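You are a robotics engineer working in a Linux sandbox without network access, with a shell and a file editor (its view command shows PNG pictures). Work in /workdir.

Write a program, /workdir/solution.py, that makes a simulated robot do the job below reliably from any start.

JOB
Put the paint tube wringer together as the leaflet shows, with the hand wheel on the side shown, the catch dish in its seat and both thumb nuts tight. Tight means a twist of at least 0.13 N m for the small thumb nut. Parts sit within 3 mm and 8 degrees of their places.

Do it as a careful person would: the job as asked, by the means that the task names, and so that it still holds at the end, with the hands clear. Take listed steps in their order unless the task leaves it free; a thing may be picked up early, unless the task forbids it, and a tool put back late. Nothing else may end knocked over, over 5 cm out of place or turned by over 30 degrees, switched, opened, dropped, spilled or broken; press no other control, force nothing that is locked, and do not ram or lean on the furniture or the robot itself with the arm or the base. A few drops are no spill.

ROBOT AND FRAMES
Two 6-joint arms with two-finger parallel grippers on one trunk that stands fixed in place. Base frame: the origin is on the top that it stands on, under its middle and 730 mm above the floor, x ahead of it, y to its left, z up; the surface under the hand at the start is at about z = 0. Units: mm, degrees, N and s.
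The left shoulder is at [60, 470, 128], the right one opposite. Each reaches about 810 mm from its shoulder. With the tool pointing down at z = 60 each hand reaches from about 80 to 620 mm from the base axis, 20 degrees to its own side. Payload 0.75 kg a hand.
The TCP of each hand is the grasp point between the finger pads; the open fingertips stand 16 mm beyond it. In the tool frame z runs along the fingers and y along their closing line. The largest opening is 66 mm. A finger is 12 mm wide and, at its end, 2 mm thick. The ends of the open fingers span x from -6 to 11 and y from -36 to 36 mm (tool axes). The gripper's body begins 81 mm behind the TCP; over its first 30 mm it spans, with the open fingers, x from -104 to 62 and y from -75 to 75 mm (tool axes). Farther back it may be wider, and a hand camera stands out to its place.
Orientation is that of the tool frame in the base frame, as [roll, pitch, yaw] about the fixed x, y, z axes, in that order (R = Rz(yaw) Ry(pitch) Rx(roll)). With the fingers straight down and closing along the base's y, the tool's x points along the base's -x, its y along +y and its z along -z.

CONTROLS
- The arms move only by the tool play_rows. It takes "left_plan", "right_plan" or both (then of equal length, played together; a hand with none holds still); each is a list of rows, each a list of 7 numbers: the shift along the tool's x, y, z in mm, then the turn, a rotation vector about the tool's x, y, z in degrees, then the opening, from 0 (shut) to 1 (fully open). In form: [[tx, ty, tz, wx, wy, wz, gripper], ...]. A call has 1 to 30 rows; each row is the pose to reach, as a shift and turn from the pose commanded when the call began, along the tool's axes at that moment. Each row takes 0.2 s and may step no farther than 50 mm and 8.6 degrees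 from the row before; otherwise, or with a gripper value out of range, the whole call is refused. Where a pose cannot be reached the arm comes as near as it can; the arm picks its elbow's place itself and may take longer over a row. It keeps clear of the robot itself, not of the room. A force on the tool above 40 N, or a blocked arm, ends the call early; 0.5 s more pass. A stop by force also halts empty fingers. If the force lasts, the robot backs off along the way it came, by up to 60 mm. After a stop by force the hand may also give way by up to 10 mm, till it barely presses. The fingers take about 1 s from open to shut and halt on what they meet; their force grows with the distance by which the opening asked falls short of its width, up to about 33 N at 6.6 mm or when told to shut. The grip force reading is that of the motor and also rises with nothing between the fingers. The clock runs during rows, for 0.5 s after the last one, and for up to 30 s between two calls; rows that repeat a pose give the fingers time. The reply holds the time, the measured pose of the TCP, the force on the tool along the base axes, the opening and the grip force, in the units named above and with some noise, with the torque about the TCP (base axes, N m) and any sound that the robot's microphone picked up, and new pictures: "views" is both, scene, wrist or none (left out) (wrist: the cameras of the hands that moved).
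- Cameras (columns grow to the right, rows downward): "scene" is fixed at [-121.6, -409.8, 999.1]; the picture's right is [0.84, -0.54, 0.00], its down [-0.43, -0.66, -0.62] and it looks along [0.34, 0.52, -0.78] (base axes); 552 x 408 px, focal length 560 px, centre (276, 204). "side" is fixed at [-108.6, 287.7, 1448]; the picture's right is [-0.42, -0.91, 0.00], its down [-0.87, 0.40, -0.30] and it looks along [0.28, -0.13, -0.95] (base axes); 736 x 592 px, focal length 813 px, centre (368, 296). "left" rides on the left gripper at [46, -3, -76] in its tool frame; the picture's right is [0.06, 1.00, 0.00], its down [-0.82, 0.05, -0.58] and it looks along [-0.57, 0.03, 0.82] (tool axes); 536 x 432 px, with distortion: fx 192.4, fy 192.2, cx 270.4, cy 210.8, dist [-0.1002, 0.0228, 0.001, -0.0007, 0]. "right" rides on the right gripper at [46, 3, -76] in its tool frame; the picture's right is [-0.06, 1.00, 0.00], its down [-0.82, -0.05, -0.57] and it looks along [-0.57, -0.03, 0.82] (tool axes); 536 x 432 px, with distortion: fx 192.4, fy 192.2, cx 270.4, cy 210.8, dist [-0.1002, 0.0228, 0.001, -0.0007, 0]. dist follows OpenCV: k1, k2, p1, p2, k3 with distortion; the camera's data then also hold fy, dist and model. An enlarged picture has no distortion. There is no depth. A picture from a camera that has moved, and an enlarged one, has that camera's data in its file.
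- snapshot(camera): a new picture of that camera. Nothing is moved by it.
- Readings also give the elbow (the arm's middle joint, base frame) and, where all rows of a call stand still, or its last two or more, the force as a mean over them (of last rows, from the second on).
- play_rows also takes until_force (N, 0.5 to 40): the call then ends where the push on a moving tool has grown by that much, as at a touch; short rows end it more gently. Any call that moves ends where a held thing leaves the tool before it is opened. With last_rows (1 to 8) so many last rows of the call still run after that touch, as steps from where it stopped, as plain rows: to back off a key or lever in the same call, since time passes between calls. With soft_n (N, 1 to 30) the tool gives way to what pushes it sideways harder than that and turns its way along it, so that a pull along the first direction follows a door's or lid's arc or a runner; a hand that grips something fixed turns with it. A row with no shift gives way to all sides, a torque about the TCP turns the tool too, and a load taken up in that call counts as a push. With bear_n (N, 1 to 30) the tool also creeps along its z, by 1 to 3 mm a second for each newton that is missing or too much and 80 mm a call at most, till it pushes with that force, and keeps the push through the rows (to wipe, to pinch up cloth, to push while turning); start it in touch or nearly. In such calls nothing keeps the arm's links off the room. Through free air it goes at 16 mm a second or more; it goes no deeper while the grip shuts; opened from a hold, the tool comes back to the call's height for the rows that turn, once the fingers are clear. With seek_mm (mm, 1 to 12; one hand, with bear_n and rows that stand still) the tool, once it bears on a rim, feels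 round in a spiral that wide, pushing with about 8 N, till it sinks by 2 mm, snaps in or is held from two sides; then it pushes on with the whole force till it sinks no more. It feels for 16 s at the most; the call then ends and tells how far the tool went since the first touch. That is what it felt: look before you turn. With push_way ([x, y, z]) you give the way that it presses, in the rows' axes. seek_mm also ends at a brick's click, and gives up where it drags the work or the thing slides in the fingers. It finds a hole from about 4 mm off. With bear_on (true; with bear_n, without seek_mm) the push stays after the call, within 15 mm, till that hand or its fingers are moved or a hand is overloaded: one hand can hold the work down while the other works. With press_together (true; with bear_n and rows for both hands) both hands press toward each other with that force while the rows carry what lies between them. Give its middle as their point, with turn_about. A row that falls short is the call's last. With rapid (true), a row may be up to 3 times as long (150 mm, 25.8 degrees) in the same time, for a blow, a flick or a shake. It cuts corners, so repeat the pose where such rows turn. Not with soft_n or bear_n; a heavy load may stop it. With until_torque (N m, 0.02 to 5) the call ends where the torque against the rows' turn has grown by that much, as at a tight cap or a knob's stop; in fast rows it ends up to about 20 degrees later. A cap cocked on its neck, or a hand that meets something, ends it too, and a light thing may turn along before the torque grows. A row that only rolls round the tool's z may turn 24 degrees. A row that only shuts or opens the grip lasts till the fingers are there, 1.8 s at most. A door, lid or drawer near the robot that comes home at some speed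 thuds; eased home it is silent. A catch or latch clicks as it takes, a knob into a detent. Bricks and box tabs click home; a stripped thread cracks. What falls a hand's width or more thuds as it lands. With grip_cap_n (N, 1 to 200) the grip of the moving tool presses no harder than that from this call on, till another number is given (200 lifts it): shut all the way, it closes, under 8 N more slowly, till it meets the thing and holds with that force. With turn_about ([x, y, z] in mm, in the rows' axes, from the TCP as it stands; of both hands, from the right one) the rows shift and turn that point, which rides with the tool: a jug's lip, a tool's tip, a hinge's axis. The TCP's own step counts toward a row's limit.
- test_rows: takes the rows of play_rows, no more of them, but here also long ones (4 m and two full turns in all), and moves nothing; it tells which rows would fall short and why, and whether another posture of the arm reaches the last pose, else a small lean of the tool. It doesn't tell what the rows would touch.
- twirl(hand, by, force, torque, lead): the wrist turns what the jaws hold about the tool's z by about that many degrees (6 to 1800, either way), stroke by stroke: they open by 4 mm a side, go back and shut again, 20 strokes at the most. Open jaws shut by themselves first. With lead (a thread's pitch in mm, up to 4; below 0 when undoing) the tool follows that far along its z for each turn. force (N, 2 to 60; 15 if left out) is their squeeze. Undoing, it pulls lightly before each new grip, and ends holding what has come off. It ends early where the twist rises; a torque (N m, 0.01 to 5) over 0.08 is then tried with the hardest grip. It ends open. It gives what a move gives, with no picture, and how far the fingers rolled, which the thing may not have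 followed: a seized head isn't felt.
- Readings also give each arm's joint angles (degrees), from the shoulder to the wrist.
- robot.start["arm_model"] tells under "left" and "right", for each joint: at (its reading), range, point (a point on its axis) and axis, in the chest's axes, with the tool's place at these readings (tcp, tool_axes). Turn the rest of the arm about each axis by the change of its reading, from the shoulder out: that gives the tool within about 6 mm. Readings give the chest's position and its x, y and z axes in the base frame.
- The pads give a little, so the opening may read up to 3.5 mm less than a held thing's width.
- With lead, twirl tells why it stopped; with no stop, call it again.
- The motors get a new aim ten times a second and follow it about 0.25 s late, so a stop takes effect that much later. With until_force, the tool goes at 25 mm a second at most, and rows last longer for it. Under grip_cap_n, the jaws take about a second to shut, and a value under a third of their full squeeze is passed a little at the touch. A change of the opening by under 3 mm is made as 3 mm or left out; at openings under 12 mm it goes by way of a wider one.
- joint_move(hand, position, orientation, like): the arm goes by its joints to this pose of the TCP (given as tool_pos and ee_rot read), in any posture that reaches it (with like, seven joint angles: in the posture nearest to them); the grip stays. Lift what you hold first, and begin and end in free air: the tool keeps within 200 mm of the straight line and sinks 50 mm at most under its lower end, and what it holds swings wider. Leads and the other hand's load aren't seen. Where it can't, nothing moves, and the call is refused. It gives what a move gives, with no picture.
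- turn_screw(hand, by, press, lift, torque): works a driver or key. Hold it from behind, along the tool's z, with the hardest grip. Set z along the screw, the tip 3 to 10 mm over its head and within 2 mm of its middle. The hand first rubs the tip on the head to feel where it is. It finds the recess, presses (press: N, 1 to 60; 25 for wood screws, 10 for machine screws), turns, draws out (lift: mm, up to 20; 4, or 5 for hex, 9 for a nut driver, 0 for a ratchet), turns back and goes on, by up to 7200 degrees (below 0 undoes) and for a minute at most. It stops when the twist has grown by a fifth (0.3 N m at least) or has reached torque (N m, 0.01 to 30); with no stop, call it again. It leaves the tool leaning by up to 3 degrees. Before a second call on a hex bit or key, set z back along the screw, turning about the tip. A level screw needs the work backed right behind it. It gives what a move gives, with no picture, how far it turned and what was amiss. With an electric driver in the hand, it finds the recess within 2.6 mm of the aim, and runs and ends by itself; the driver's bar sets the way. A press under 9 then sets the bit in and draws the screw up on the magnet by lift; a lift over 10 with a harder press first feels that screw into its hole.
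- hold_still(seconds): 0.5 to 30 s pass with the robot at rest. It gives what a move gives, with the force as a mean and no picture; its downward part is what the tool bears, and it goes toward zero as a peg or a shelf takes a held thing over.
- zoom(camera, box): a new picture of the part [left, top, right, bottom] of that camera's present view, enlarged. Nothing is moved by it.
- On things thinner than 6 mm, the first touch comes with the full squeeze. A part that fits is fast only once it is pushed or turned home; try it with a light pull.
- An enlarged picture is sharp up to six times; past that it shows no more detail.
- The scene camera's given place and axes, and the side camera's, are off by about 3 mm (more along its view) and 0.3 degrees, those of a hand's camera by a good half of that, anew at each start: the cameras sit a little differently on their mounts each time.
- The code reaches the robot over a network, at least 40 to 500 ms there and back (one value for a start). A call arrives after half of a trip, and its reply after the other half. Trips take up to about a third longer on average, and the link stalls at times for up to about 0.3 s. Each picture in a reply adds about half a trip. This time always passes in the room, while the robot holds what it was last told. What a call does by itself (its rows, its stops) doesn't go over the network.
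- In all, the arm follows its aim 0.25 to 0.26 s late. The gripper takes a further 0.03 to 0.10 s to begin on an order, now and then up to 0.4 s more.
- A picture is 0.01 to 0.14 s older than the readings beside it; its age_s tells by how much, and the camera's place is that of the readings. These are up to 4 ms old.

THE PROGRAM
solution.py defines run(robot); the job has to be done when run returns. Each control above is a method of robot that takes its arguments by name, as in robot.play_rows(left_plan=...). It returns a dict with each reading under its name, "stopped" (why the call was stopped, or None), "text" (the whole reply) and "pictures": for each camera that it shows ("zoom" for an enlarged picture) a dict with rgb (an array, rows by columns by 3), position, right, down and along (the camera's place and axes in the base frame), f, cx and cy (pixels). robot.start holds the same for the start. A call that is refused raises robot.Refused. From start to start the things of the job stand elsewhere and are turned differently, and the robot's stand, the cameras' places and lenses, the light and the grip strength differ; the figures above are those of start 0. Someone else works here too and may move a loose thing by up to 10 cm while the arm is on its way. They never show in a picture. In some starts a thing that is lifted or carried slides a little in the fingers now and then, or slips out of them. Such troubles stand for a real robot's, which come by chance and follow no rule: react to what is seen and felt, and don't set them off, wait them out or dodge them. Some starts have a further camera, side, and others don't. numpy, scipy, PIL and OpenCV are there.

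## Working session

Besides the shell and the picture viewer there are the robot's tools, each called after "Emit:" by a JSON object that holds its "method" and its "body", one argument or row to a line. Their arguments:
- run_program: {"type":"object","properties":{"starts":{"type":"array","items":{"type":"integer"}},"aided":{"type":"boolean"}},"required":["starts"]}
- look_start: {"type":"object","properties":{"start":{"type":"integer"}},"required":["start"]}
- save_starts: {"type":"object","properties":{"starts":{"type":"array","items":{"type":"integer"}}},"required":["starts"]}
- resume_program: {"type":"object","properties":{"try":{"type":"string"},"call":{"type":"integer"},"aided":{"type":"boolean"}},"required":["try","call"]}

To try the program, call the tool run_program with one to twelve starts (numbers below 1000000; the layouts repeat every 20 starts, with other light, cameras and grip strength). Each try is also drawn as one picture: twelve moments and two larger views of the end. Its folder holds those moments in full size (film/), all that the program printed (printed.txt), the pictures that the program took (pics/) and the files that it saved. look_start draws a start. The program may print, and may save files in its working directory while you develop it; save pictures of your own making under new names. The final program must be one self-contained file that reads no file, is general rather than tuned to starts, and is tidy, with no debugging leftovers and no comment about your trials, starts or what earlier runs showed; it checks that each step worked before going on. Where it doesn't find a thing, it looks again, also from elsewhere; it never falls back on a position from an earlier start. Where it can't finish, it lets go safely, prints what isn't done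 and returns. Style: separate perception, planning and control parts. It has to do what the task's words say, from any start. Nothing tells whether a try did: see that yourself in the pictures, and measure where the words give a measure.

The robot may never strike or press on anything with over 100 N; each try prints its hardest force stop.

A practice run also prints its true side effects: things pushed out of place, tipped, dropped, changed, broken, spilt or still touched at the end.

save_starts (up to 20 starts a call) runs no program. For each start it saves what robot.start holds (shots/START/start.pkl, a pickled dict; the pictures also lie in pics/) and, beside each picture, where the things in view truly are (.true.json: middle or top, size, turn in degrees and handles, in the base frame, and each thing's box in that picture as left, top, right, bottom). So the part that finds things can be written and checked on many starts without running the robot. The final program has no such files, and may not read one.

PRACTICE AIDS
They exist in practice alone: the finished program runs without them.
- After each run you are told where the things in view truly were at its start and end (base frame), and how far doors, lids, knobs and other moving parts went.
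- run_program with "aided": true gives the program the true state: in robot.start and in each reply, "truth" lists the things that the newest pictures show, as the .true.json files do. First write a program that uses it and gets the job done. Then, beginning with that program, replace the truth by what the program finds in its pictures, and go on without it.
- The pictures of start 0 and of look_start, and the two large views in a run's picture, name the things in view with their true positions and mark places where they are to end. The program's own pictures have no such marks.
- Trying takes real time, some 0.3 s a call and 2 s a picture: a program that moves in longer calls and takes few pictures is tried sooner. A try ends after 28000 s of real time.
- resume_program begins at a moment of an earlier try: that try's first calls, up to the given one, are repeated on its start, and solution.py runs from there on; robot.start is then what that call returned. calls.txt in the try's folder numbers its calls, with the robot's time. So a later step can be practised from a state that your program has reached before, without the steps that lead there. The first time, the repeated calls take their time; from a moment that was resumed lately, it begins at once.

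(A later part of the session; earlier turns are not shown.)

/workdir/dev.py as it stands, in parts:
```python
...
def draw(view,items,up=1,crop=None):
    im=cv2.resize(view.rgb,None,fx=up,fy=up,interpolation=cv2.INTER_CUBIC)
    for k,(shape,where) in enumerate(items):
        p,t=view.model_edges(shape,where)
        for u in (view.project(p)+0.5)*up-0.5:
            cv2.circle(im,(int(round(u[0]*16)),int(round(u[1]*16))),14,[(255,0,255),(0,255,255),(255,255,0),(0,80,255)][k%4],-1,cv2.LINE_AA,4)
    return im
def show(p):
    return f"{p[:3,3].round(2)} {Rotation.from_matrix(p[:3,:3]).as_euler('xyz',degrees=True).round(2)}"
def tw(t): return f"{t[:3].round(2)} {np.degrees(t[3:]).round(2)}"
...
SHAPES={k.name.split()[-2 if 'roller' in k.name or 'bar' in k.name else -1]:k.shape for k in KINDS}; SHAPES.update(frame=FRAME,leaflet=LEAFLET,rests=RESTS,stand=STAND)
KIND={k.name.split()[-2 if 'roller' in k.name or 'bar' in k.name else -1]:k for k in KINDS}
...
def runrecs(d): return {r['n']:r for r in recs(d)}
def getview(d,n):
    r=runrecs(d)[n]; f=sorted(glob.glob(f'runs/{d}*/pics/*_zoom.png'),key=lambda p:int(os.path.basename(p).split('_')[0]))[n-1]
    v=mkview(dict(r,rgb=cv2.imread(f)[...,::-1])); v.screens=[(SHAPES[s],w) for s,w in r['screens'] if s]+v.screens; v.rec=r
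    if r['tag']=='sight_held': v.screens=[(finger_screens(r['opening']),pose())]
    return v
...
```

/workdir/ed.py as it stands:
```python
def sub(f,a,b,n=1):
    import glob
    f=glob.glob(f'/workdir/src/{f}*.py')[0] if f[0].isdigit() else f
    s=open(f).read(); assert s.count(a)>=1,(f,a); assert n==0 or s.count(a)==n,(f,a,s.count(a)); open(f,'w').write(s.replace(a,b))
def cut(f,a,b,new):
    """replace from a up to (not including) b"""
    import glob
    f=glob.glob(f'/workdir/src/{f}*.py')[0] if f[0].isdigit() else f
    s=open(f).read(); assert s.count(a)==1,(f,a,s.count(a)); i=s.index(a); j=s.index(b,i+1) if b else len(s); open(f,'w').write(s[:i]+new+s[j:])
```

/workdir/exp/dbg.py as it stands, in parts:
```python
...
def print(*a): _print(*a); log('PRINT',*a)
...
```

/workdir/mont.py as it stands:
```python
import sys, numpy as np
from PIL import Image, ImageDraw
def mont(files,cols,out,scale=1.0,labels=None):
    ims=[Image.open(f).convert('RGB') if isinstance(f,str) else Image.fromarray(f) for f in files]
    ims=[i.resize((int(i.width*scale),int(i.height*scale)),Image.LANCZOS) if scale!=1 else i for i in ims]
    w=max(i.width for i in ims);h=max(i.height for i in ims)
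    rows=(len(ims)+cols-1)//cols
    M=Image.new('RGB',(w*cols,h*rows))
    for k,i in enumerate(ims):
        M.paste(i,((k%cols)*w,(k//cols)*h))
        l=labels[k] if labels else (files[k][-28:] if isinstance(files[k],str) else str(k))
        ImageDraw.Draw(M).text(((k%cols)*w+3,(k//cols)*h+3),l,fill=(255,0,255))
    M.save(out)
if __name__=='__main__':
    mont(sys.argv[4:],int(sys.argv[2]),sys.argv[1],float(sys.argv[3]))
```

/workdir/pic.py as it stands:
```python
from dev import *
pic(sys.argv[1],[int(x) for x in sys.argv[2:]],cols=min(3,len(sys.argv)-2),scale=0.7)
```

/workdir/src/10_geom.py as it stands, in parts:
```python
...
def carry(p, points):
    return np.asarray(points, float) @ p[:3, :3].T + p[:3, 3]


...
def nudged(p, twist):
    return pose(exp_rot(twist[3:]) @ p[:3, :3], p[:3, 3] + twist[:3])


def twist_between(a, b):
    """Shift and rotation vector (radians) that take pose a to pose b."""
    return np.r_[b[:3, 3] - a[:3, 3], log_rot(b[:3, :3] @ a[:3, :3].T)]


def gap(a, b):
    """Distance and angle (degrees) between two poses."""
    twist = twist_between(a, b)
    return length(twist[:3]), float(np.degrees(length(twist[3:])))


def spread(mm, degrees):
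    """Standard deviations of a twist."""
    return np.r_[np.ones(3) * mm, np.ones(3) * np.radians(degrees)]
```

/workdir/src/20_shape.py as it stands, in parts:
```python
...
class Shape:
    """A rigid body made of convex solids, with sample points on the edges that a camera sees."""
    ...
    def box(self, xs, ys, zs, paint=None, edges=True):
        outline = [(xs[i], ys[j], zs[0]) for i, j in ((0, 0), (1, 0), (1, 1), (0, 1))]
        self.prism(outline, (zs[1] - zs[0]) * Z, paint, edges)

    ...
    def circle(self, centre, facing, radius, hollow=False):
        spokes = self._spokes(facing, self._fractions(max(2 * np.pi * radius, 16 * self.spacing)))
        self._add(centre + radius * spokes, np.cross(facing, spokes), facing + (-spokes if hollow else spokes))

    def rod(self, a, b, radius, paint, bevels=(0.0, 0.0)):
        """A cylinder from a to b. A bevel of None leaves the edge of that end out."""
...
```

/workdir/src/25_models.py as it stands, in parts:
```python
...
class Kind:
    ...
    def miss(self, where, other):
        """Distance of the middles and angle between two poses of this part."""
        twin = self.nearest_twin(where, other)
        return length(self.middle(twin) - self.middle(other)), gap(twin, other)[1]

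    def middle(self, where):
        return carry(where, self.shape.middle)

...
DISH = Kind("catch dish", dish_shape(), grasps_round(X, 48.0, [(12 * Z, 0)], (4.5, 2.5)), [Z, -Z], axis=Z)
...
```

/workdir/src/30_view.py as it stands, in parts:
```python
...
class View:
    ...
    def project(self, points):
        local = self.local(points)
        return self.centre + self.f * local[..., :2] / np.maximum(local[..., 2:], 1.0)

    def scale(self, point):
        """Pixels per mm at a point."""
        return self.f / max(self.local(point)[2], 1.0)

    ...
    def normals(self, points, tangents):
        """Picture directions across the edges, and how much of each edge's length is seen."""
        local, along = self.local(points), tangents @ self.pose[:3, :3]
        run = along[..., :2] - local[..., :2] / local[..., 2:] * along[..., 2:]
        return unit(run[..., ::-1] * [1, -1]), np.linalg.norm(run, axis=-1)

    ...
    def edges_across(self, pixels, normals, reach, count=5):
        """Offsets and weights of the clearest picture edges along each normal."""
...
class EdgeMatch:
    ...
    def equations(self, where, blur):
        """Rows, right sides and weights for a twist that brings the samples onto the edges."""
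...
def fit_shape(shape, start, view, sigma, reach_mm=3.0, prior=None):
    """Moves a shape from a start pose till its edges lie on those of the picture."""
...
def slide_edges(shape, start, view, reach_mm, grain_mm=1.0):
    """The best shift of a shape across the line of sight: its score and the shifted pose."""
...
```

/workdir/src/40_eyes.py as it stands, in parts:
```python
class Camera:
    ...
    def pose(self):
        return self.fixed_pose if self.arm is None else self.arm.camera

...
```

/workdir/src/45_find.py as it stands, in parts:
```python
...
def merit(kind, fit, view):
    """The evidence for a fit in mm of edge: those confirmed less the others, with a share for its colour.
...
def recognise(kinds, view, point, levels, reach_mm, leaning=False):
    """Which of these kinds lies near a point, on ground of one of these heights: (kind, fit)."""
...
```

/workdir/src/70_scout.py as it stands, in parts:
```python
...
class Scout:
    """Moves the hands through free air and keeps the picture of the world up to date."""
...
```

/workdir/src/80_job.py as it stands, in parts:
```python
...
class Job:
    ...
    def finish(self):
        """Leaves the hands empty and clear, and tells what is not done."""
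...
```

```bash
cd /workdir && python3 summ.py 024; grep -nE "dish|SEARCH|CAL" runs/024_start95/log.txt | cut -c1-220 | head -40
```

```text
# 024_start80 640   889 real 940 frame [334.0, 107.0] 0 err wh1.0 pl1.0 be0.5 be0.5 br1.0 ca1.5 th0.1 th0.1
# 024_start95 610   917 real 878 frame [334.0, 155.0] 0 err wh1.0 pl0.1 be0.5 be0.5 br0.1 ca157.7 th0.1 th0.1
       543   814 PRINT catch dish: no grasp reaches the catch dish
       549   825 PRINT catch dish: no grasp reaches the catch dish
       555   834 PRINT catch dish: no grasp reaches the catch dish
       568   852 PRINT catch dish: no grasp reaches the catch dish
       574   862 PRINT catch dish: no grasp reaches the catch dish
       580   870 PRINT catch dish: no grasp reaches the catch dish
       593   888 PRINT catch dish: no grasp reaches the catch dish
       599   897 PRINT catch dish: no grasp reaches the catch dish
       610   917 PRINT Not done: catch dish
# 024_start98 658  1208 real 1173 frame [333.0, 56.0] 0 err wh1.0 pl1.0 be1.1 be1.0 br1.5 ca1.0 th0.1 th0.1
       430   826 PRINT thumb nut: the left arm stopped: stopped in row 9 (left hand): the held thing left the tool; the commanded pose is now the measured one
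# 024_start99 800  1380 real 1338 frame [334.0, 57.0] -2 err wh0.6 pl1.1 be0.6 be1.3 br0.2 ca0.3 th0.7 th0.5
        75   199 PRINT hand wheel roller: the left arm stopped: stopped in row 9 (left hand): the held thing left the tool; the commanded pose is now the measured one
       211   439 PRINT bearing block: the left arm stopped: stopped in row 7 (left hand): the held thing left the tool; the commanded pose is now the measured one
       272   563 PRINT bearing block: the left arm stopped: stopped in row 6 (left hand): the held thing left the tool; the commanded pose is now the measured one
11:  18    36 CAL left 6 [ 0.1  0.2 -0.2  0.1  0.6  0.9 -0.  -0.1 -0.2 -0.2  0.7  0.5 -0.  -0.   0.4 -0.  -0.   0.  -0.  -0.2  0.7  0.1] frame [365.4 160.1  12. ] [0. 0. 0.] (32s/20.0)
19:  34    80 CAL right 6 [ 0.   0.1 -0.3  0.2 -0.8  0.9  0.1 -0.1 -0.1 -0.2 -0.2  0.2  0.1  0.  -0.1 -0.  -0.5  0.1 -0.   0.2 -0.9  0.1] frame [365.4 160.1  12. ] [0. 0. 0.] (43s/28.2)
25:  42    93   leads 18 [345. 380.  12.] 24 block89@396,546 block79@315,524 plain59@392,366 dish33@217,288 block15@397,548 block15@315,527 nut3@312,526 nut-13@399,549 24.9s
29:  50   125    rec 25 catch dish  [217. 288.  20.] [ 0. 12.] -> [219.1 288.    8.6] [-180.   -1.    2.] 0.85 w0.81 m31 0.3s
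36:  70   166 SEARCH missing [] (78s/88.8)
343: 543   814 PRINT catch dish: no grasp reaches the catch dish
347: 549   825 PRINT catch dish: no grasp reaches the catch dish
351: 555   834 PRINT catch dish: no grasp reaches the catch dish
355: 566   847   leads 122 [345. 380.  12.] 1 dish36@216,288 0.9s
356: 568   852    rec 126 catch dish  [216. 288.  19.] [ 0. 12.] -> [219.  288.    8.5] [-180.   -1.    1.] 0.84 w0.79 m26 0.2s
357: 568   852 SEARCH missing [] (9s/7.4)
358: 568   852 PRINT catch dish: no grasp reaches the catch dish
362: 574   862 PRINT catch dish: no grasp reaches the catch dish
366: 580   870 PRINT catch dish: no grasp reaches the catch dish
370: 591   883   leads 130 [345. 380.  12.] 1 dish145@216,288 0.8s
371: 593   888    rec 134 catch dish  [216. 288.  22.] [ 0. 12.] -> [219.  287.9   8.6] [180.  -1.  -2.] 0.83 w0.77 m32 0.3s
372: 593   888 SEARCH missing [] (9s/7.2)
373: 593   888 PRINT catch dish: no grasp reaches the catch dish
377: 599   897 PRINT catch dish: no grasp reaches the catch dish
381: 605   906 PRINT catch dish: no grasp reaches the catch dish
382: 605   906 PRINT Giving up: the catch dish could not be fitted
383: 610   917 PRINT Not done: catch dish
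384: 610   917 TRUTH [('hand wheel roller', [360.0, 145.0, 36.0], -90.0, 101), ('plain roller', [360.0, 155.0, 56.0], -90.0, 11), ('bearing block', [360.0, 110.0, 69.0], -90.0, 0), ('bearing block', [360.0, 200.0, 69.0],
```

View /workdir/runs/024_start95/film.png

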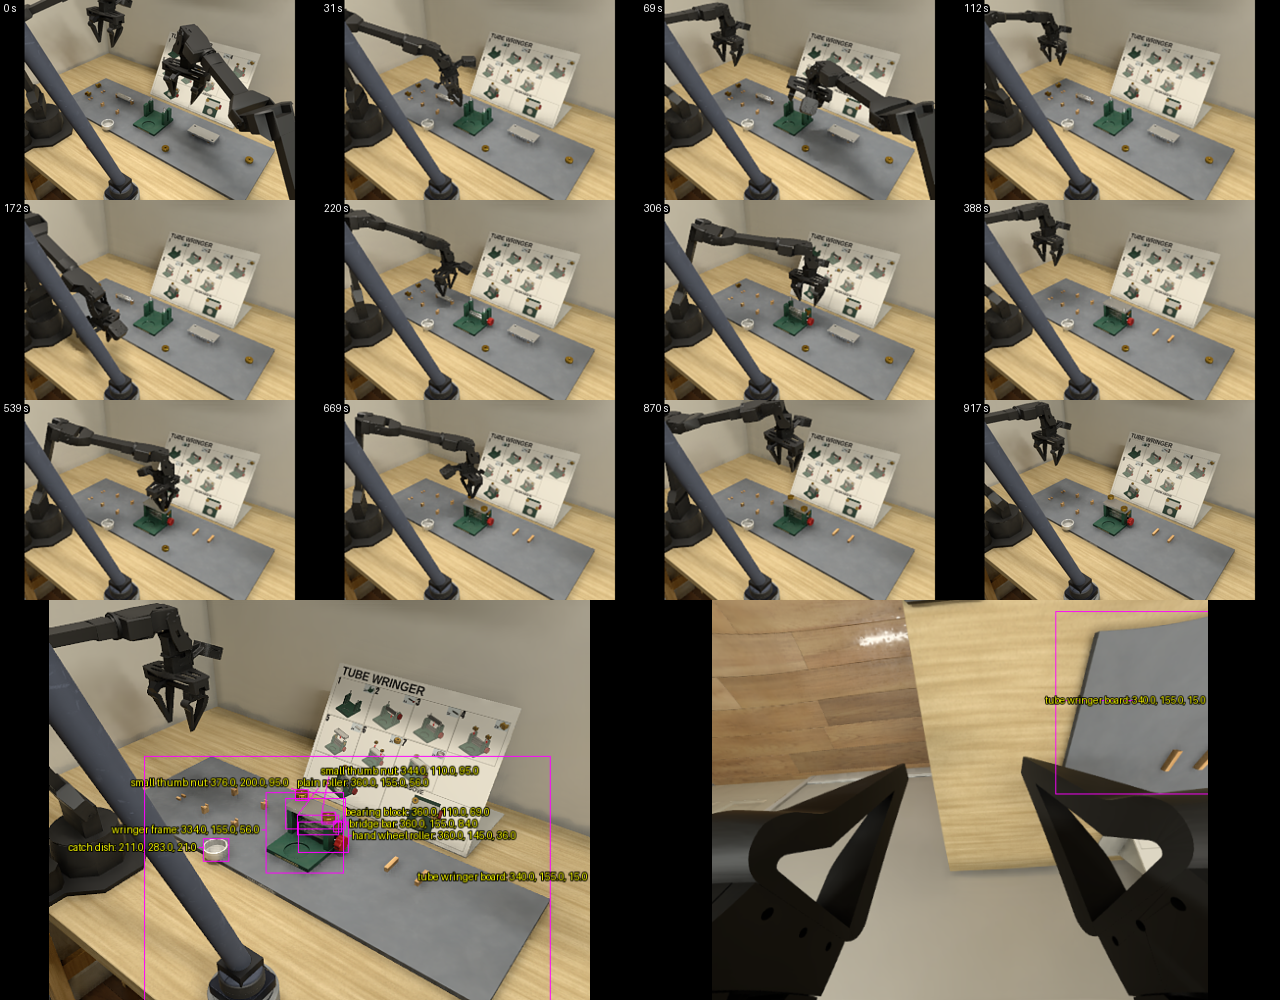

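```bash
cd /workdir && cat dev.py | head -80; cat t21.py; python3 pic.py 024_start95 25 126
```

```text
import glob, pickle, sys, time, json, os
_src=''
for _f in sorted(glob.glob('/workdir/src/*.py')):
    exec(compile(open(_f).read(),_f,'exec'))
from mont import mont
np.set_printoptions(precision=2,suppress=True,linewidth=170)
def draw(view,items,up=1,crop=None):
    im=cv2.resize(view.rgb,None,fx=up,fy=up,interpolation=cv2.INTER_CUBIC)
    for k,(shape,where) in enumerate(items):
        p,t=view.model_edges(shape,where)
        for u in (view.project(p)+0.5)*up-0.5:
            cv2.circle(im,(int(round(u[0]*16)),int(round(u[1]*16))),14,[(255,0,255),(0,255,255),(255,255,0),(0,80,255)][k%4],-1,cv2.LINE_AA,4)
    return im
def show(p):
    return f"{p[:3,3].round(2)} {Rotation.from_matrix(p[:3,:3]).as_euler('xyz',degrees=True).round(2)}"
def tw(t): return f"{t[:3].round(2)} {np.degrees(t[3:]).round(2)}"
def bundle(make,dims,obs,free,iters=6,reach=5,sig=spread(5,5)):
    """obs: list of [view,pose]; fits dims and poses"""
    for it in range(iters):
        sh=make(**dims); alts=[make(**{**dims,k:dims[k]+1e-4}) for k in free]
        n=len(free); N=n+6*len(obs); H=np.zeros((N,N)); g=np.zeros(N); H[:n,:n]+=np.eye(n)*3
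        res=[]
        for i,o in enumerate(obs):
            v,w=o[:2]
            eye=carry(inverse(w),v.eye); rows=sh.edges(eye)
            m=EdgeMatch(v,sh,w,reach)
            idx=np.argmin(np.linalg.norm(m.points[:,None]-rows[None,:,:3],axis=2),axis=1)
            J,r,wt=m.equations(w,max(1.0,reach*0.5*(1-it/(iters-1.5))))
            D=np.stack([np.sum(((a.edges(eye)[idx,:3]-rows[idx,:3])/1e-4@w[:3,:3].T)*J[:,:3],1) if len(a.edges(eye))==len(rows) else 0*r for a in alts],1)
            A=np.zeros((len(r),N)); A[:,:n]=D; A[:,n+6*i:n+6*i+6]=J
            H+=A.T@(A*wt[:,None]); g+=A.T@(wt*r); H[n+6*i:n+6*i+6,n+6*i:n+6*i+6]+=np.diag(1/(o[2] if len(o)>2 else sig)**2)
            res.append(m.confirmed(w).mean())
        d=np.linalg.solve(H,g)
        for k,x in zip(free,d): dims[k]+=x
        for i,o in enumerate(obs): o[1]=nudged(o[1],d[n+6*i:n+6*i+6])
    sd=np.sqrt(np.diag(np.linalg.inv(H)))[:n]
    print(' '.join(f'{k}={dims[k]:.2f}({s:.2f})' for k,s in zip(free,sd)),np.array(res))
def mkview(r):
    v=View(dict(rgb=r['rgb'],f=r['f'],cx=r['centre'][0]+0.5,cy=r['centre'][1]+0.5,right=r['pose'][:3,0],down=r['pose'][:3,1],along=r['pose'][:3,2],position=r['pose'][:3,3]))
    if r.get('tool') is not None: v.screens=[(finger_screens(r.get('opening',66)),r['tool'])]
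    return v
def recs(d): return pickle.load(open(glob.glob(f'runs/{d}*/rec.pkl')[0],'rb'))
SHAPES={k.name.split()[-2 if 'roller' in k.name or 'bar' in k.name else -1]:k.shape for k in KINDS}; SHAPES.update(frame=FRAME,leaflet=LEAFLET,rests=RESTS,stand=STAND)
KIND={k.name.split()[-2 if 'roller' in k.name or 'bar' in k.name else -1]:k for k in KINDS}
import functools
@functools.lru_cache(64)
def runrecs(d): return {r['n']:r for r in recs(d)}
def getview(d,n):
    r=runrecs(d)[n]; f=sorted(glob.glob(f'runs/{d}*/pics/*_zoom.png'),key=lambda p:int(os.path.basename(p).split('_')[0]))[n-1]
    v=mkview(dict(r,rgb=cv2.imread(f)[...,::-1])); v.screens=[(SHAPES[s],w) for s,w in r['screens'] if s]+v.screens; v.rec=r
    if r['tag']=='sight_held': v.screens=[(finger_screens(r['opening']),pose())]
    return v
def pic(d,ns,cols=3,out='v/a.png',scale=0.8,which=-1):
    ims=[]
    for n in ns:
        v=getview(d,n); fs=[f for f in v.rec['fits'] if f[0]]
        fs=[max(fs,key=lambda f:f[3]) if which is None else fs[which]] if fs else []
        ims.append(draw(v,[(SHAPES[f[0]],f[2]) for f in fs]))
    mont(ims,cols,out,scale,[str(n) for n in ns])
TRUTH=pickle.load(open('/workdir/truth.pkl','rb'))
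def istrue(d,name,p,tol=22):
    lay=int(d.split('start')[1])%20; word={'wheel':'hand wheel','plain':'plain','block':'block','bridge':'bridge','nut':'nut','dish':'dish'}[name]
    ts=TRUTH[lay]; ts=ts['things'] if isinstance(ts,dict) and 'things' in ts else ts
    return any(word in t['name'] and length(np.array(t['centre'])-p)<tol for t in ts)
from dev import *
ims=[];lab=[]
for a in sys.argv[1:]:
    d,n=a.split(':'); v=getview(d,int(n)); fs=[f for f in v.rec['fits'] if f[0]][-1:]
    ims.append(draw(v,[(SHAPES[f[0]],f[2]) for f in fs])); lab.append(a+''.join(f' {f[0]} {f[3]:.2f}' for f in fs))
mont(ims,min(len(ims),4 if len(ims)>6 else 3),'v/a.png',0.62 if len(ims)>6 else 0.75,lab)
```

View /workdir/v/a.png

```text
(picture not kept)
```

```bash
cd /workdir && cat > t23.py <<'EOF'
from dev import *
import re
out=[]
for d in sorted(glob.glob('runs/02[014]_*')+glob.glob('runs/019_*')):
    d=d[5:]
    try: R=runrecs(d)
    except Exception: continue
    for n,r in R.items():
        if r['tag'] in('inspect','sight_loose','sight_held','sight_built') and any(f[0]=='dish' for f in r['fits']):
            f=max([f for f in r['fits'] if f[0]=='dish'],key=lambda f:f[3]); v=getview(d,n)
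            ff=fit_shape(DISH.shape,f[2],v,spread(2,2),1.5)
            print(d,n,r['tag'],show(f[2]),f"{f[3]:.2f} -> {ff.support:.2f} w{ff.weakest:.2f} m{merit(DISH,ff,v):.0f}",tw(twist_between(f[2],ff.pose)))
EOF
python3 t23.py
```

```text
019_start40 40 inspect [ 304.25 -118.26   12.81] [0.09 0.21 1.86] 0.90 -> 0.97 w0.94 m118 [-0.1   0.    0.43] [ 0.02  0.02 -0.  ]
019_start40 86 inspect [ 305.41 -117.82   12.81] [ 0.12 -0.28  1.83] 0.91 -> 0.98 w0.95 m112 [-0.08  0.    0.39] [-0.   -0.04 -0.  ]
019_start40 103 inspect [ 304.38 -119.18   12.9 ] [-0.13 -0.26  0.34] 0.98 -> 0.98 w0.95 m121 [-0.01 -0.    0.02] [-0.01  0.02 -0.  ]
019_start41 40 inspect [ 227.4  -336.07   13.25] [ 0.15 -0.55 -2.89] 0.78 -> 0.97 w0.95 m118 [-0.15  0.    0.59] [0.02 0.05 0.  ]
019_start41 119 sight_loose [ 227.22 -335.9    12.48] [ 0.34 -0.43 -2.89] 0.91 -> 0.92 w0.86 m124 [ 0.02  0.01 -0.02] [ 0.01 -0.04  0.  ]
019_start41 120 sight_held [ 4.46  0.11 24.29] [172.35  -0.02 -90.  ] 0.87 -> 0.87 w0.78 m89 [-0.    0.    0.01] [-0.   -0.01 -0.  ]
019_start41 121 sight_held [ 4.49  0.13 24.21] [172.35  -0.02 -89.99] 0.84 -> 0.84 w0.80 m76 [-0.  0.  0.] [-0. -0.  0.]
019_start41 124 sight_built [298.43 -41.25  19.96] [  0.13   0.32 -84.44] 0.93 -> 0.93 w0.89 m128 [ 0.01  0.01 -0.  ] [ 0.02 -0.02  0.  ]
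019_start46 37 inspect [ 449.61 -313.12   12.17] [-0.13 -0.11  0.  ] 0.94 -> 0.94 w0.89 m108 [ 0. -0. -0.] [-0.01 -0.   -0.  ]
019_start46 172 inspect [ 449.65 -313.14   12.26] [0.01 0.01 0.  ] 0.96 -> 0.96 w0.92 m117 [-0.01  0.    0.01] [0.   0.01 0.  ]
019_start46 222 inspect [ 449.45 -312.91   12.43] [0.03 0.   0.  ] 0.97 -> 0.97 w0.94 m120 [-0.01  0.    0.01] [0.   0.02 0.  ]
019_start49 31 inspect [ 270.74 -144.32   12.89] [ 0.18 -0.23  2.04] 0.88 -> 0.98 w0.95 m100 [-0.1  -0.01  0.45] [ 0.01 -0.02 -0.  ]
019_start49 117 sight_loose [ 270.3  -144.75   12.17] [ 0.64 -0.25  2.06] 0.93 -> 0.93 w0.88 m122 [ 0.    0.01 -0.  ] [ 0.01  0.   -0.  ]
019_start49 118 sight_held [ 4.95  0.27 22.79] [171.92  -0.   -90.  ] 0.87 -> 0.87 w0.76 m81 [ 0.    0.   -0.01] [-0.01  0.01  0.  ]
019_start49 119 sight_held [ 4.93  0.24 22.71] [172.02   0.04 -90.  ] 0.84 -> 0.84 w0.79 m60 [ 0. -0. -0.] [0. 0. 0.]
019_start49 122 sight_built [303.15   6.81  20.21] [  0.3    0.17 -88.91] 0.93 -> 0.93 w0.87 m126 [-0.01 -0.01  0.01] [-0.02  0.01 -0.  ]
021_start64 34 inspect [ 200.35 -339.35   13.33] [-0.25  0.21 -1.86] 0.87 -> 0.98 w0.95 m102 [-0.09  0.04  0.33] [-0.02  0.05 -0.  ]
021_start64 153 sight_loose [ 200.68 -339.74   12.43] [ 0.35 -0.44 -1.86] 0.91 -> 0.91 w0.84 m125 [ 0.01  0.01 -0.01] [ 0.02 -0.02 -0.  ]
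021_start64 154 sight_held [ 4.12  0.07 24.36] [172.45  -0.1  -89.99] 0.88 -> 0.87 w0.78 m87 [-0.    0.    0.01] [-0.   -0.01  0.  ]
021_start64 155 sight_held [ 4.14  0.06 24.27] [172.47  -0.05 -89.99] 0.82 -> 0.82 w0.78 m74 [-0.  0.  0.] [ 0. -0. -0.]
021_start64 159 sight_built [298.69 -41.97  20.31] [ 0.13 -0.17  7.33] 0.93 -> 0.93 w0.87 m126 [ 0.02  0.   -0.02] [-0.   -0.04 -0.  ]
021_start68 31 inspect [ 287.65 -146.01   13.36] [ 0.25 -0.09 -3.49] 0.70 -> 0.97 w0.93 m108 [-0.22  0.01  0.75] [0.04 0.13 0.  ]
021_start68 222 inspect [ 293.39 -146.48   19.75] [  23.75    9.87 -110.48] 0.85 -> 0.85 w0.82 m83 [ 0.93  0.05 -3.65] [ 0.09 -0.37  0.04]
021_start68 343 inspect [ 287.32 -146.56   13.91] [ 0.25 -0.36 -0.13] 0.92 -> 0.94 w0.89 m100 [-0.08 -0.    0.13] [0.03 0.19 0.  ]
021_start68 471 sight_loose [ 287.01 -146.61   12.29] [ 0.64 -0.31 -0.08] 0.88 -> 0.88 w0.80 m94 [ 0.    0.01 -0.  ] [ 0.02  0.   -0.  ]
021_start68 472 sight_held [ 6.39  0.2  23.22] [-171.8     0.05   90.01] 0.85 -> 0.85 w0.76 m83 [ 0.01  0.   -0.01] [-0.    0.01  0.  ]
021_start68 473 sight_held [ 5.7   0.16 23.82] [-175.33   -0.01   90.  ] 0.79 -> 0.79 w0.71 m47 [-0.01 -0.    0.01] [ 0.   -0.02 -0.  ]
021_start68 477 sight_built [303.94 -49.35  19.73] [ 0.21 -0.22 -2.41] 0.88 -> 0.88 w0.81 m106 [-0.02  0.01  0.03] [0.02 0.04 0.  ]
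021_start72 31 inspect [260.22 -40.97  13.42] [-0.23 -0.16  1.66] 0.86 -> 0.95 w0.91 m107 [-0.08 -0.    0.3 ] [ 0.01  0.06 -0.  ]
021_start72 119 sight_loose [260.86 -39.44  12.85] [-0.5  -0.21  1.66] 0.93 -> 0.93 w0.88 m112 [-0. -0.  0.] [-0.  0. -0.]
021_start72 120 sight_held [ 4.47 -0.09 24.37] [172.33  -0.11 -89.98] 0.84 -> 0.84 w0.77 m59 [ 0. -0. -0.] [0. 0. 0.]
021_start72 121 sight_held [ 4.55 -0.12 24.26] [172.27  -0.13 -89.98] 0.83 -> 0.83 w0.76 m68 [ 0. -0. -0.] [-0.  0.  0.]
021_start72 125 sight_built [301.29  58.57  19.78] [-0.07 -0.3   0.7 ] 0.89 -> 0.89 w0.80 m111 [-0.   -0.01  0.  ] [-0.02 -0.   -0.  ]
024_start80 32 inspect [ 312.4  -121.09   13.63] [ 0.07 -0.43  0.9 ] 0.89 -> 0.97 w0.95 m118 [-0.07 -0.    0.22] [-0.01  0.07 -0.  ]
024_start80 115 sight_loose [ 309.55 -119.82   10.7 ] [-0.15 -0.28  0.86] 0.91 -> 0.91 w0.86 m123 [-0.  0.  0.] [-0.    0.01  0.  ]
024_start80 116 sight_held [ 7.53  0.04 25.48] [-157.29    0.01   90.  ] 0.88 -> 0.88 w0.76 m73 [-0.  0.  0.] [-0. -0. -0.]
024_start80 117 sight_held [ 7.57  0.05 25.45] [-157.26   -0.02   89.99] 0.89 -> 0.89 w0.79 m107 [ 0.  0. -0.] [-0.  0.  0.]
024_start80 121 sight_built [305.68 108.89  19.43] [-0.06 -0.12 -0.13] 0.86 -> 0.86 w0.80 m118 [-0.02  0.01  0.02] [ 0.    0.03 -0.  ]
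024_start95 25 inspect [218.94 287.99  17.64] [-179.89   -1.09    1.66] 0.85 -> 0.83 w0.77 m27 [ 0.09 -0.   -0.37] [-0.18  0.04 -0.  ]
024_start95 126 inspect [218.82 288.04  17.52] [-179.98   -1.25    0.85] 0.84 -> 0.82 w0.76 m21 [ 0.02 -0.   -0.09] [-0.14 -0.01 -0.  ]
024_start95 134 inspect [218.86 287.95  17.62] [179.91  -0.95  -1.86] 0.83 -> 0.85 w0.81 m38 [ 0.12 -0.   -0.5 ] [ 0.35 -0.07  0.01]
024_start98 33 inspect [ 219.4  -226.36   12.8 ] [-0.05 -0.3   1.17] 0.95 -> 0.96 w0.93 m101 [-0.03  0.    0.16] [ 0.02 -0.02  0.  ]
024_start98 131 sight_loose [ 219.5  -226.67   12.36] [-0.34  0.36  1.14] 0.95 -> 0.95 w0.92 m106 [-0.05 -0.03  0.04] [-0.09  0.2  -0.  ]
024_start98 132 sight_held [-1.27  0.12 23.14] [-164.97    0.36  -89.9 ] 0.93 -> 0.93 w0.86 m80 [ 0.  0. -0.] [-0.  0. -0.]
024_start98 133 sight_held [-1.2   0.17 23.06] [-165.16    0.2   -89.95] 0.91 -> 0.91 w0.88 m60 [ 0.    0.01 -0.  ] [-0.03  0.01 -0.01]
024_start98 137 sight_built [299.27  51.78  20.37] [-0.07  0.03 -0.41] 0.92 -> 0.92 w0.87 m101 [0.02 0.01 0.01] [ 0.03 -0.07  0.  ]
024_start99 32 inspect [ 259.5  -169.55   13.11] [ 0.08 -0.36 -3.29] 0.73 -> 0.96 w0.93 m108 [-0.17  0.    0.73] [ 0.03 -0.    0.  ]
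024_start99 154 sight_loose [ 259.   -169.67   12.25] [ 0.38 -0.27 -3.26] 0.92 -> 0.92 w0.87 m133 [-0.  0. -0.] [ 0.01  0.   -0.  ]
024_start99 155 sight_held [ 7.22  0.03 23.27] [-164.61   -0.24   89.93] 0.87 -> 0.87 w0.76 m89 [-0.  0.  0.] [-0. -0.  0.]
024_start99 156 sight_held [ 7.25  0.04 23.19] [-164.56   -0.2    89.95] 0.84 -> 0.83 w0.74 m76 [-0.    0.    0.01] [ 0. -0. -0.]
024_start99 160 sight_built [303.65  51.55  19.97] [-0.13 -0.09 -2.03] 0.89 -> 0.89 w0.85 m130 [-0.01 -0.    0.01] [-0.01  0.01 -0.  ]
```

```bash
cd /workdir && cat > t24.py <<'EOF'
from dev import *
ims=[]
for d,n,p in (('024_start95',25,(217,288)),('021_start68',31,(287.6,-146)),('021_start68',471,(287,-146.6))):
    v=getview(d,n)
    for z in (12,14):
        s=slide_edges(DISH.shape,pose(None,(*p,z)),v,15,.8); w=s[1]; o=[f"{s[0]:.2f}"]
        for reach in (2.4,1.5,1.5,1.5):
            f=fit_shape(DISH.shape,w,v,spread((15,15,3),(3,3,15)),reach,s[1]); w=f.pose; o.append(f"z{w[2,3]:.1f} {f.support:.2f} m{merit(DISH,f,v):.0f}")
        print(d,n,z,o,v.scale(w[:3,3]))
    ims.append(draw(v,[(DISH.shape,w)],1))
mont(ims,3,'v/a.png',1.0)
EOF
python3 t24.py
```

```text
024_start95 25 12 ['0.51', 'z13.2 0.64 m6', 'z12.3 0.59 m-13', 'z11.7 0.62 m1', 'z10.8 0.65 m13'] 4.988504326225979
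024_start95 25 14 ['0.55', 'z14.9 0.90 m83', 'z14.8 0.87 m74', 'z15.0 0.94 m95', 'z14.3 0.72 m35'] 5.084201511106353
021_start68 31 12 ['0.56', 'z13.3 0.69 m30', 'z12.5 0.58 m2', 'z13.4 0.69 m32', 'z12.4 0.59 m4'] 5.052221835941301
021_start68 31 14 ['0.56', 'z14.2 0.96 m102', 'z14.2 0.96 m102', 'z14.2 0.96 m102', 'z14.2 0.96 m102'] 5.092481873411977
021_start68 471 12 ['0.57', 'z12.3 0.88 m94', 'z12.3 0.88 m94', 'z12.3 0.88 m94', 'z12.3 0.88 m94'] 5.452379195671584
021_start68 471 14 ['0.57', 'z12.9 0.88 m96', 'z12.9 0.88 m96', 'z12.9 0.88 m96', 'z12.9 0.88 m96'] 5.480307236873918
```

View /workdir/v/a.png

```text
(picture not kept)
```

```bash
cd /workdir && cat > t25.py <<'EOF'
# regression on recorded views: refit from perturbed recorded poses; recognise on inspect views
from dev import *
rng=np.random.default_rng(0); res={}
for d in ['021_start68','024_start95','024_start99']:
    for n,r in runrecs(d).items():
        fs=[f for f in r['fits'] if f[0] in KIND or f[0]=='frame']
        if not fs: continue
        f=max(fs,key=lambda f:f[3]); t=rng.normal(size=6)*spread(.5,1.2)
        if f[3]<.6: continue
        v=getview(d,n); sh=SHAPES[f[0]]
        if r['tag']=='inspect':
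            k=KIND[f[0]]; p=k.middle(f[2]); kinds=next(g for g in Scout.LOOK_ALIKES if k in g)
            kk,ff=recognise(kinds,v,p,sorted({12,round(float(carry(f[2],sh.hull)[:,2].min())/6)*6}),15); dev_=kk.miss(ff.pose,f[2])
        else:
            ff=fit_shape(sh,nudged(f[2],t),v,spread(3,4),2.4); dev_=KIND[f[0]].miss(ff.pose,f[2]) if f[0] in KIND else gap(ff.pose,f[2])
        res.setdefault((r['tag'],f[0]),[]).append((f[3],ff.support,*dev_))
for k,v in sorted(res.items()): v=np.array(v); print(k,len(v),v[:,:2].mean(0),np.median(v[:,2:],0),v[:,2:].max(0))
EOF
python3 t25.py > /tmp/old.txt
python3 - <<'EOF'
from ed import sub,cut
cut('30',"        self.view, self.reach, self.count = view, reach, len(points)\n","def fit_shape(",
'''        self.start, self.count = where, len(points)
        self.slack = max(1.2, 0.22 * view.scale(where[:3, 3]))
        self.normals = view.normals(points, tangents)[0]
        local = view.local(points)
        pull = np.column_stack([self.normals, -np.sum(self.normals * local[:, :2], axis=1) / local[:, 2]])
        pull = (pull * view.f / local[:, 2:]) @ view.pose[:3, :3].T
        self.rows = np.hstack([pull, np.cross(points - where[:3, 3], pull)])      # pixels across the edge per twist
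        if self.count:
            self.offsets, self.weights = view.edges_across(view.project(points), self.normals, reach)

    def misses(self, where):
        return self.offsets - (self.rows @ twist_between(self.start, where))[:, None]

    def pulls(self, where, blur):
        """How far each sample lies from its likely edge, and how sure that is."""
        misses = self.misses(where)
        likely = self.weights * np.exp(-0.5 * (misses / blur) ** 2)
        total = likely.sum(1)
        return (likely * misses).sum(1) / (total + 1e-9), total / (total + 0.15)

    def confirmed(self, where):
        return (np.minimum(2.5 * self.weights, 1) * np.exp(-0.5 * (self.misses(where) / self.slack) ** 2)).max(1)


''')
sub('30',"""            rows, misses, weights = match.equations(where, blur)
            weights = weights / (1.5 + 0.5 * blur) ** 2
            information = stiffness + rows.T @ (rows * weights[:, None])
            push = stiffness @ twist_between(where, prior) + rows.T @ (weights * misses)
""","""            misses, weights = match.pulls(where, blur)
            weighted = match.rows.T * weights / (1.5 + 0.5 * blur) ** 2
            information = stiffness + weighted @ match.rows
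            push = stiffness @ twist_between(where, prior) + weighted @ misses
""")
EOF
python3 t25.py > /tmp/new.txt; paste -d'|' /tmp/old.txt <(cut -d')' -f2 /tmp/new.txt)
```

```text
('_measure_arm', 'frame') 36 [0.83 0.83] [0.01 0.  ] [0.03 0.02]| 36 [0.83 0.83] [0.01 0.  ] [0.03 0.02]
('_seek_frame', 'frame') 3 [0.79 0.8 ] [1.13 0.04] [4.21 0.19]| 3 [0.79 0.8 ] [1.12 0.04] [4.13 0.19]
('inspect', 'block') 9 [0.87 0.87] [0.   0.01] [0.04 0.05]| 9 [0.87 0.87] [0. 0.] [0.08 0.05]
('inspect', 'bridge') 5 [0.9 0.9] [0.01 0.01] [0.02 0.02]| 5 [0.9 0.9] [0.01 0.02] [0.04 0.08]
('inspect', 'dish') 7 [0.82 0.72] [0.11 0.05] [ 6.64 25.4 ]| 7 [0.82 0.96] [ 5.07 25.45] [ 16.03 179.07]
('inspect', 'nut') 10 [0.77 0.74] [0.02 0.13] [ 4.01 34.5 ]| 10 [0.77 0.75] [0.13 0.22] [ 4.24 36.98]
('inspect', 'plain') 3 [0.86 0.88] [0.18 0.11] [0.22 0.13]| 3 [0.86 0.78] [0.82 0.21] [1.11 0.3 ]
('inspect', 'wheel') 5 [0.8  0.75] [0.33 0.09] [2.58 2.73]| 5 [0.8  0.74] [2.18 0.38] [3.37 2.84]
('sight_built', 'block') 6 [0.94 0.94] [0.03 0.08] [0.08 0.31]| 6 [0.94 0.94] [0.03 0.08] [0.08 0.31]
('sight_built', 'bridge') 3 [0.95 0.95] [0.01 0.1 ] [0.01 0.34]| 3 [0.95 0.95] [0.01 0.1 ] [0.01 0.34]
('sight_built', 'dish') 2 [0.88 0.88] [0.01 0.02] [0.01 0.03]| 2 [0.88 0.88] [0.01 0.02] [0.01 0.02]
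('sight_built', 'nut') 54 [0.71 0.75] [1.02 2.02] [2.25 2.92]| 54 [0.71 0.75] [1.11 2.07] [2.01 3.24]
('sight_built', 'plain') 3 [0.81 0.82] [0.49 0.58] [0.62 0.7 ]| 3 [0.81 0.82] [0.49 0.58] [0.6 0.7]
('sight_built', 'wheel') 5 [0.79 0.81] [0.07 0.09] [3.58 1.58]| 5 [0.79 0.81] [0.08 0.1 ] [3.17 1.77]
('sight_held', 'block') 19 [0.92 0.92] [0.01 0.01] [0.03 0.07]| 19 [0.92 0.92] [0.01 0.02] [0.05 0.09]
('sight_held', 'bridge') 8 [0.89 0.89] [0.   0.03] [0.01 0.06]| 8 [0.89 0.89] [0.   0.03] [0.01 0.06]
('sight_held', 'dish') 4 [0.84 0.84] [0.02 0.02] [0.02 0.05]| 4 [0.84 0.84] [0.02 0.02] [0.02 0.06]
('sight_held', 'nut') 13 [0.81 0.8 ] [0.08 0.16] [0.37 0.97]| 13 [0.81 0.8 ] [0.06 0.14] [0.4 1.2]
('sight_held', 'plain') 6 [0.76 0.74] [0.03 0.02] [0.65 0.88]| 6 [0.76 0.76] [0.02 0.02] [0.06 0.15]
('sight_held', 'wheel') 8 [0.77 0.78] [0.01 0.01] [0.22 0.1 ]| 8 [0.77 0.77] [0.01 0.01] [0.22 0.1 ]
('sight_loose', 'block') 14 [0.92 0.91] [0.03 0.04] [1.57 7.29]| 14 [0.92 0.91] [0.03 0.04] [1.56 7.29]
('sight_loose', 'bridge') 3 [0.95 0.96] [0.07 0.6 ] [0.09 1.27]| 3 [0.95 0.96] [0.07 0.6 ] [0.09 1.27]
('sight_loose', 'dish') 2 [0.9 0.9] [0.   0.02] [0.01 0.03]| 2 [0.9 0.9] [0.   0.02] [0.01 0.02]
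('sight_loose', 'nut') 6 [0.77 0.76] [0.28 0.44] [ 2.66 10.47]| 6 [0.77 0.75] [0.45 0.58] [2.57 8.88]
('sight_loose', 'plain') 3 [0.8 0.8] [0.02 0.05] [0.03 0.08]| 3 [0.8 0.8] [0.02 0.07] [0.04 0.09]
('sight_loose', 'wheel') 5 [0.78 0.78] [0.08 0.07] [0.23 0.33]| 5 [0.78 0.77] [0.04 0.04] [0.09 0.34]
('sight_seat', 'frame') 28 [0.8  0.71] [0.76 1.74] [6.57 7.21]| 28 [0.8  0.71] [0.75 1.62] [6.13 7.18]
```

```bash
cd /workdir && cat > t26.py <<'EOF'
from dev import *
def roller(with_wheel,r,b,ra):
    shape = Shape(2.0)
    shape.rod(-38 * Y, 38 * Y, r, "steel", (b, b))
    shape.rod(38 * Y, 53 * Y, ra, "steel", (None, 0.3))
    if with_wheel:
        shape.rod(-38 * Y, -56.2 * Y, ra, "steel", (None, None))
        shape.rod(-56.2 * Y, -71 * Y, 15.5, "red", (2.0, 2.0))
    else:
        shape.rod(-38 * Y, -53 * Y, ra, "steel", (None, 0.3))
    return shape.finish()
ims=[]
for d in ['021_start68','021_start64','024_start95','024_start98','024_start99']:
    for n,r in runrecs(d).items():
        fs=[f for f in r['fits'] if f[0] in('plain','wheel')]
        if not fs or r['tag']!='inspect': continue
        f=max(fs,key=lambda f:f[3]); v=getview(d,n); o=[]
        for rr,b,ra in ((9.9,1.7,4),(9.7,1.5,4),(9.7,1.5,3.9),(9.5,1.3,3.9),(10.1,1.9,4)):
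            ff=fit_shape(roller(f[0]=='wheel',rr,b,ra),f[2],v,spread((15,15,8),(10,10,15)),3); o.append(f"{ff.support:.2f} z{ff.pose[2,3]:.1f}")
            if rr==9.9 and len(ims)<3 and f[0]=='plain': ims.append(draw(v,[(SHAPES['plain'],ff.pose)]))
        print(d,n,f[0],f"{f[3]:.2f} z{f[2][2,3]:.1f}",o)
mont(ims,3,'v/a.png',1.0)
EOF
python3 t26.py
```

```text
021_start68 23 plain 0.86 z30.0 ['0.77 z29.1', '0.87 z29.8', '0.85 z29.9', '0.86 z30.5', '0.63 z28.5']
021_start68 45 wheel 0.74 z13.5 ['0.72 z12.8', '0.72 z12.8', '0.72 z12.8', '0.74 z12.7', '0.72 z12.7']
021_start68 60 wheel 0.75 z35.5 ['0.69 z32.1', '0.75 z35.1', '0.75 z35.1', '0.76 z36.0', '0.57 z31.8']
021_start64 25 wheel 0.84 z23.0 ['0.85 z23.0', '0.83 z23.4', '0.82 z23.4', '0.73 z23.7', '0.80 z22.7']
021_start64 28 plain 0.86 z29.6 ['0.79 z28.6', '0.86 z29.3', '0.86 z29.3', '0.82 z29.9', '0.63 z27.9']
021_start64 55 wheel 0.82 z36.9 ['0.82 z35.6', '0.82 z36.6', '0.83 z36.6', '0.76 z37.1', '0.75 z35.1']
024_start95 24 plain 0.85 z30.0 ['0.80 z29.4', '0.86 z30.0', '0.87 z30.0', '0.83 z30.8', '0.65 z28.7']
024_start95 37 wheel 0.86 z11.3 ['0.86 z11.3', '0.79 z11.8', '0.78 z11.8', '0.76 z11.0', '0.84 z10.8']
024_start98 26 plain 0.86 z29.2 ['0.84 z29.1', '0.83 z29.5', '0.84 z29.5', '0.77 z30.2', '0.77 z28.6']
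024_start98 40 wheel 0.78 z11.6 ['0.79 z12.0', '0.74 z12.3', '0.74 z12.3', '0.71 z12.3', '0.80 z11.8']
024_start99 22 wheel 0.83 z23.7 ['0.80 z22.0', '0.79 z22.9', '0.79 z22.9', '0.74 z23.9', '0.77 z20.5']
024_start99 25 plain 0.87 z28.6 ['0.81 z27.8', '0.85 z28.5', '0.88 z28.5', '0.84 z29.1', '0.68 z27.2']
024_start99 42 wheel 0.81 z22.4 ['0.80 z21.6', '0.78 z22.1', '0.79 z22.1', '0.74 z22.5', '0.76 z21.1']
```

```bash
cd /workdir && python3 - <<'EOF'
from ed import sub,cut
sub('25','shape.rod(-38 * Y, 38 * Y, 9.9, "steel", (1.7, 1.7))','shape.rod(-38 * Y, 38 * Y, 9.75, "steel", (1.55, 1.55))')
sub('25','''    """The wooden rests that are fixed on the board."""
    shape = Shape()
''','''    """The wooden rests that are fixed on the board, and the board's core, into which no part can sink."""
    shape = Shape()
    shape.box((-157, 117), (-427, 427), (-60, -4), edges=False)
''')
EOF
grep -n "RESTS\|screened(" src/*.py
cat > t27.py <<'EOF'
from dev import *
def nut(r,b,rh):
    shape = Shape(1.2)
    shape.rod(4 * Z, 14 * Z, r, "brass", (0, b))
    shape.rod(0 * Z, 4 * Z, 5.7, "brass", (0, None))
    shape.circle(14 * Z, Z, rh, hollow=True)
    shape.circle(0 * Z, -Z, rh, hollow=True)
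    return shape.finish()
V=[(12.8,.3,3.35),(12.6,.3,3.35),(13,.3,3.35),(12.8,.6,3.35),(12.8,.05,3.35),(12.8,.3,3.15),(12.8,.3,3.55)]; S=[nut(*a) for a in V]; res={}; ims=[]
for d in ['021_start68','024_start95','024_start98','024_start99']:
    for n,r in runrecs(d).items():
        fs=[f for f in r['fits'] if f[0]=='nut']
        if not fs or (r['tag']=='sight_built' and n%3): continue
        f=max(fs,key=lambda f:f[3]); v=getview(d,n)
        ffs=[fit_shape(s,f[2],v,spread(3,3),1.5) for s in S]
        if r['tag'] not in res: ims.append(draw(v,[(S[0],ffs[0].pose)]))
        res.setdefault(r['tag'],[]).append([[x.support for x in ffs],[x.pose[2,3]-f[2][2,3] for x in ffs]])
for k,v in res.items(): print(k,len(v),*np.mean(v,0))
mont(ims,4,'v/a.png',.7)
EOF
python3 t27.py
```

```text
src/25_models.py:249:FRAME, BOARD, RESTS, LEAFLET, STAND = frame_shape(), board_shape(), rests_shape(), leaflet_shape(), stand_shape()
src/45_find.py:47:def screened(view, margin):
src/45_find.py:65:    covered = screened(view, 2).astype(np.float32)
src/45_find.py:133:    brass = (tint(view, "brass") > 0.75) & ~screened(view, 4)
src/45_find.py:200:    shown = ~screened(sheet, 1)
src/60_plan.py:279:        return [(RESTS, self.board), (STAND, self.stand)] + [(LEAFLET, where) for where in self.leaflets]
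inspect 14 [0.75 0.74 0.75 0.72 0.75 0.73 0.72] [ 0.15  2.7  -2.44  2.98 -2.24  0.35 -0.1 ]
sight_loose 9 [0.78 0.77 0.78 0.75 0.79 0.77 0.74] [ 0.01  1.47 -1.57  1.41 -1.13  0.21 -0.03]
sight_held 17 [0.79 0.79 0.79 0.76 0.78 0.78 0.8 ] [ 0.   -1.16  1.06 -0.99  0.68 -0.12 -0.19]
sight_built 25 [0.73 0.73 0.74 0.72 0.74 0.72 0.71] [-0.45  0.76 -1.73  0.56 -1.49 -0.26 -0.52]
```

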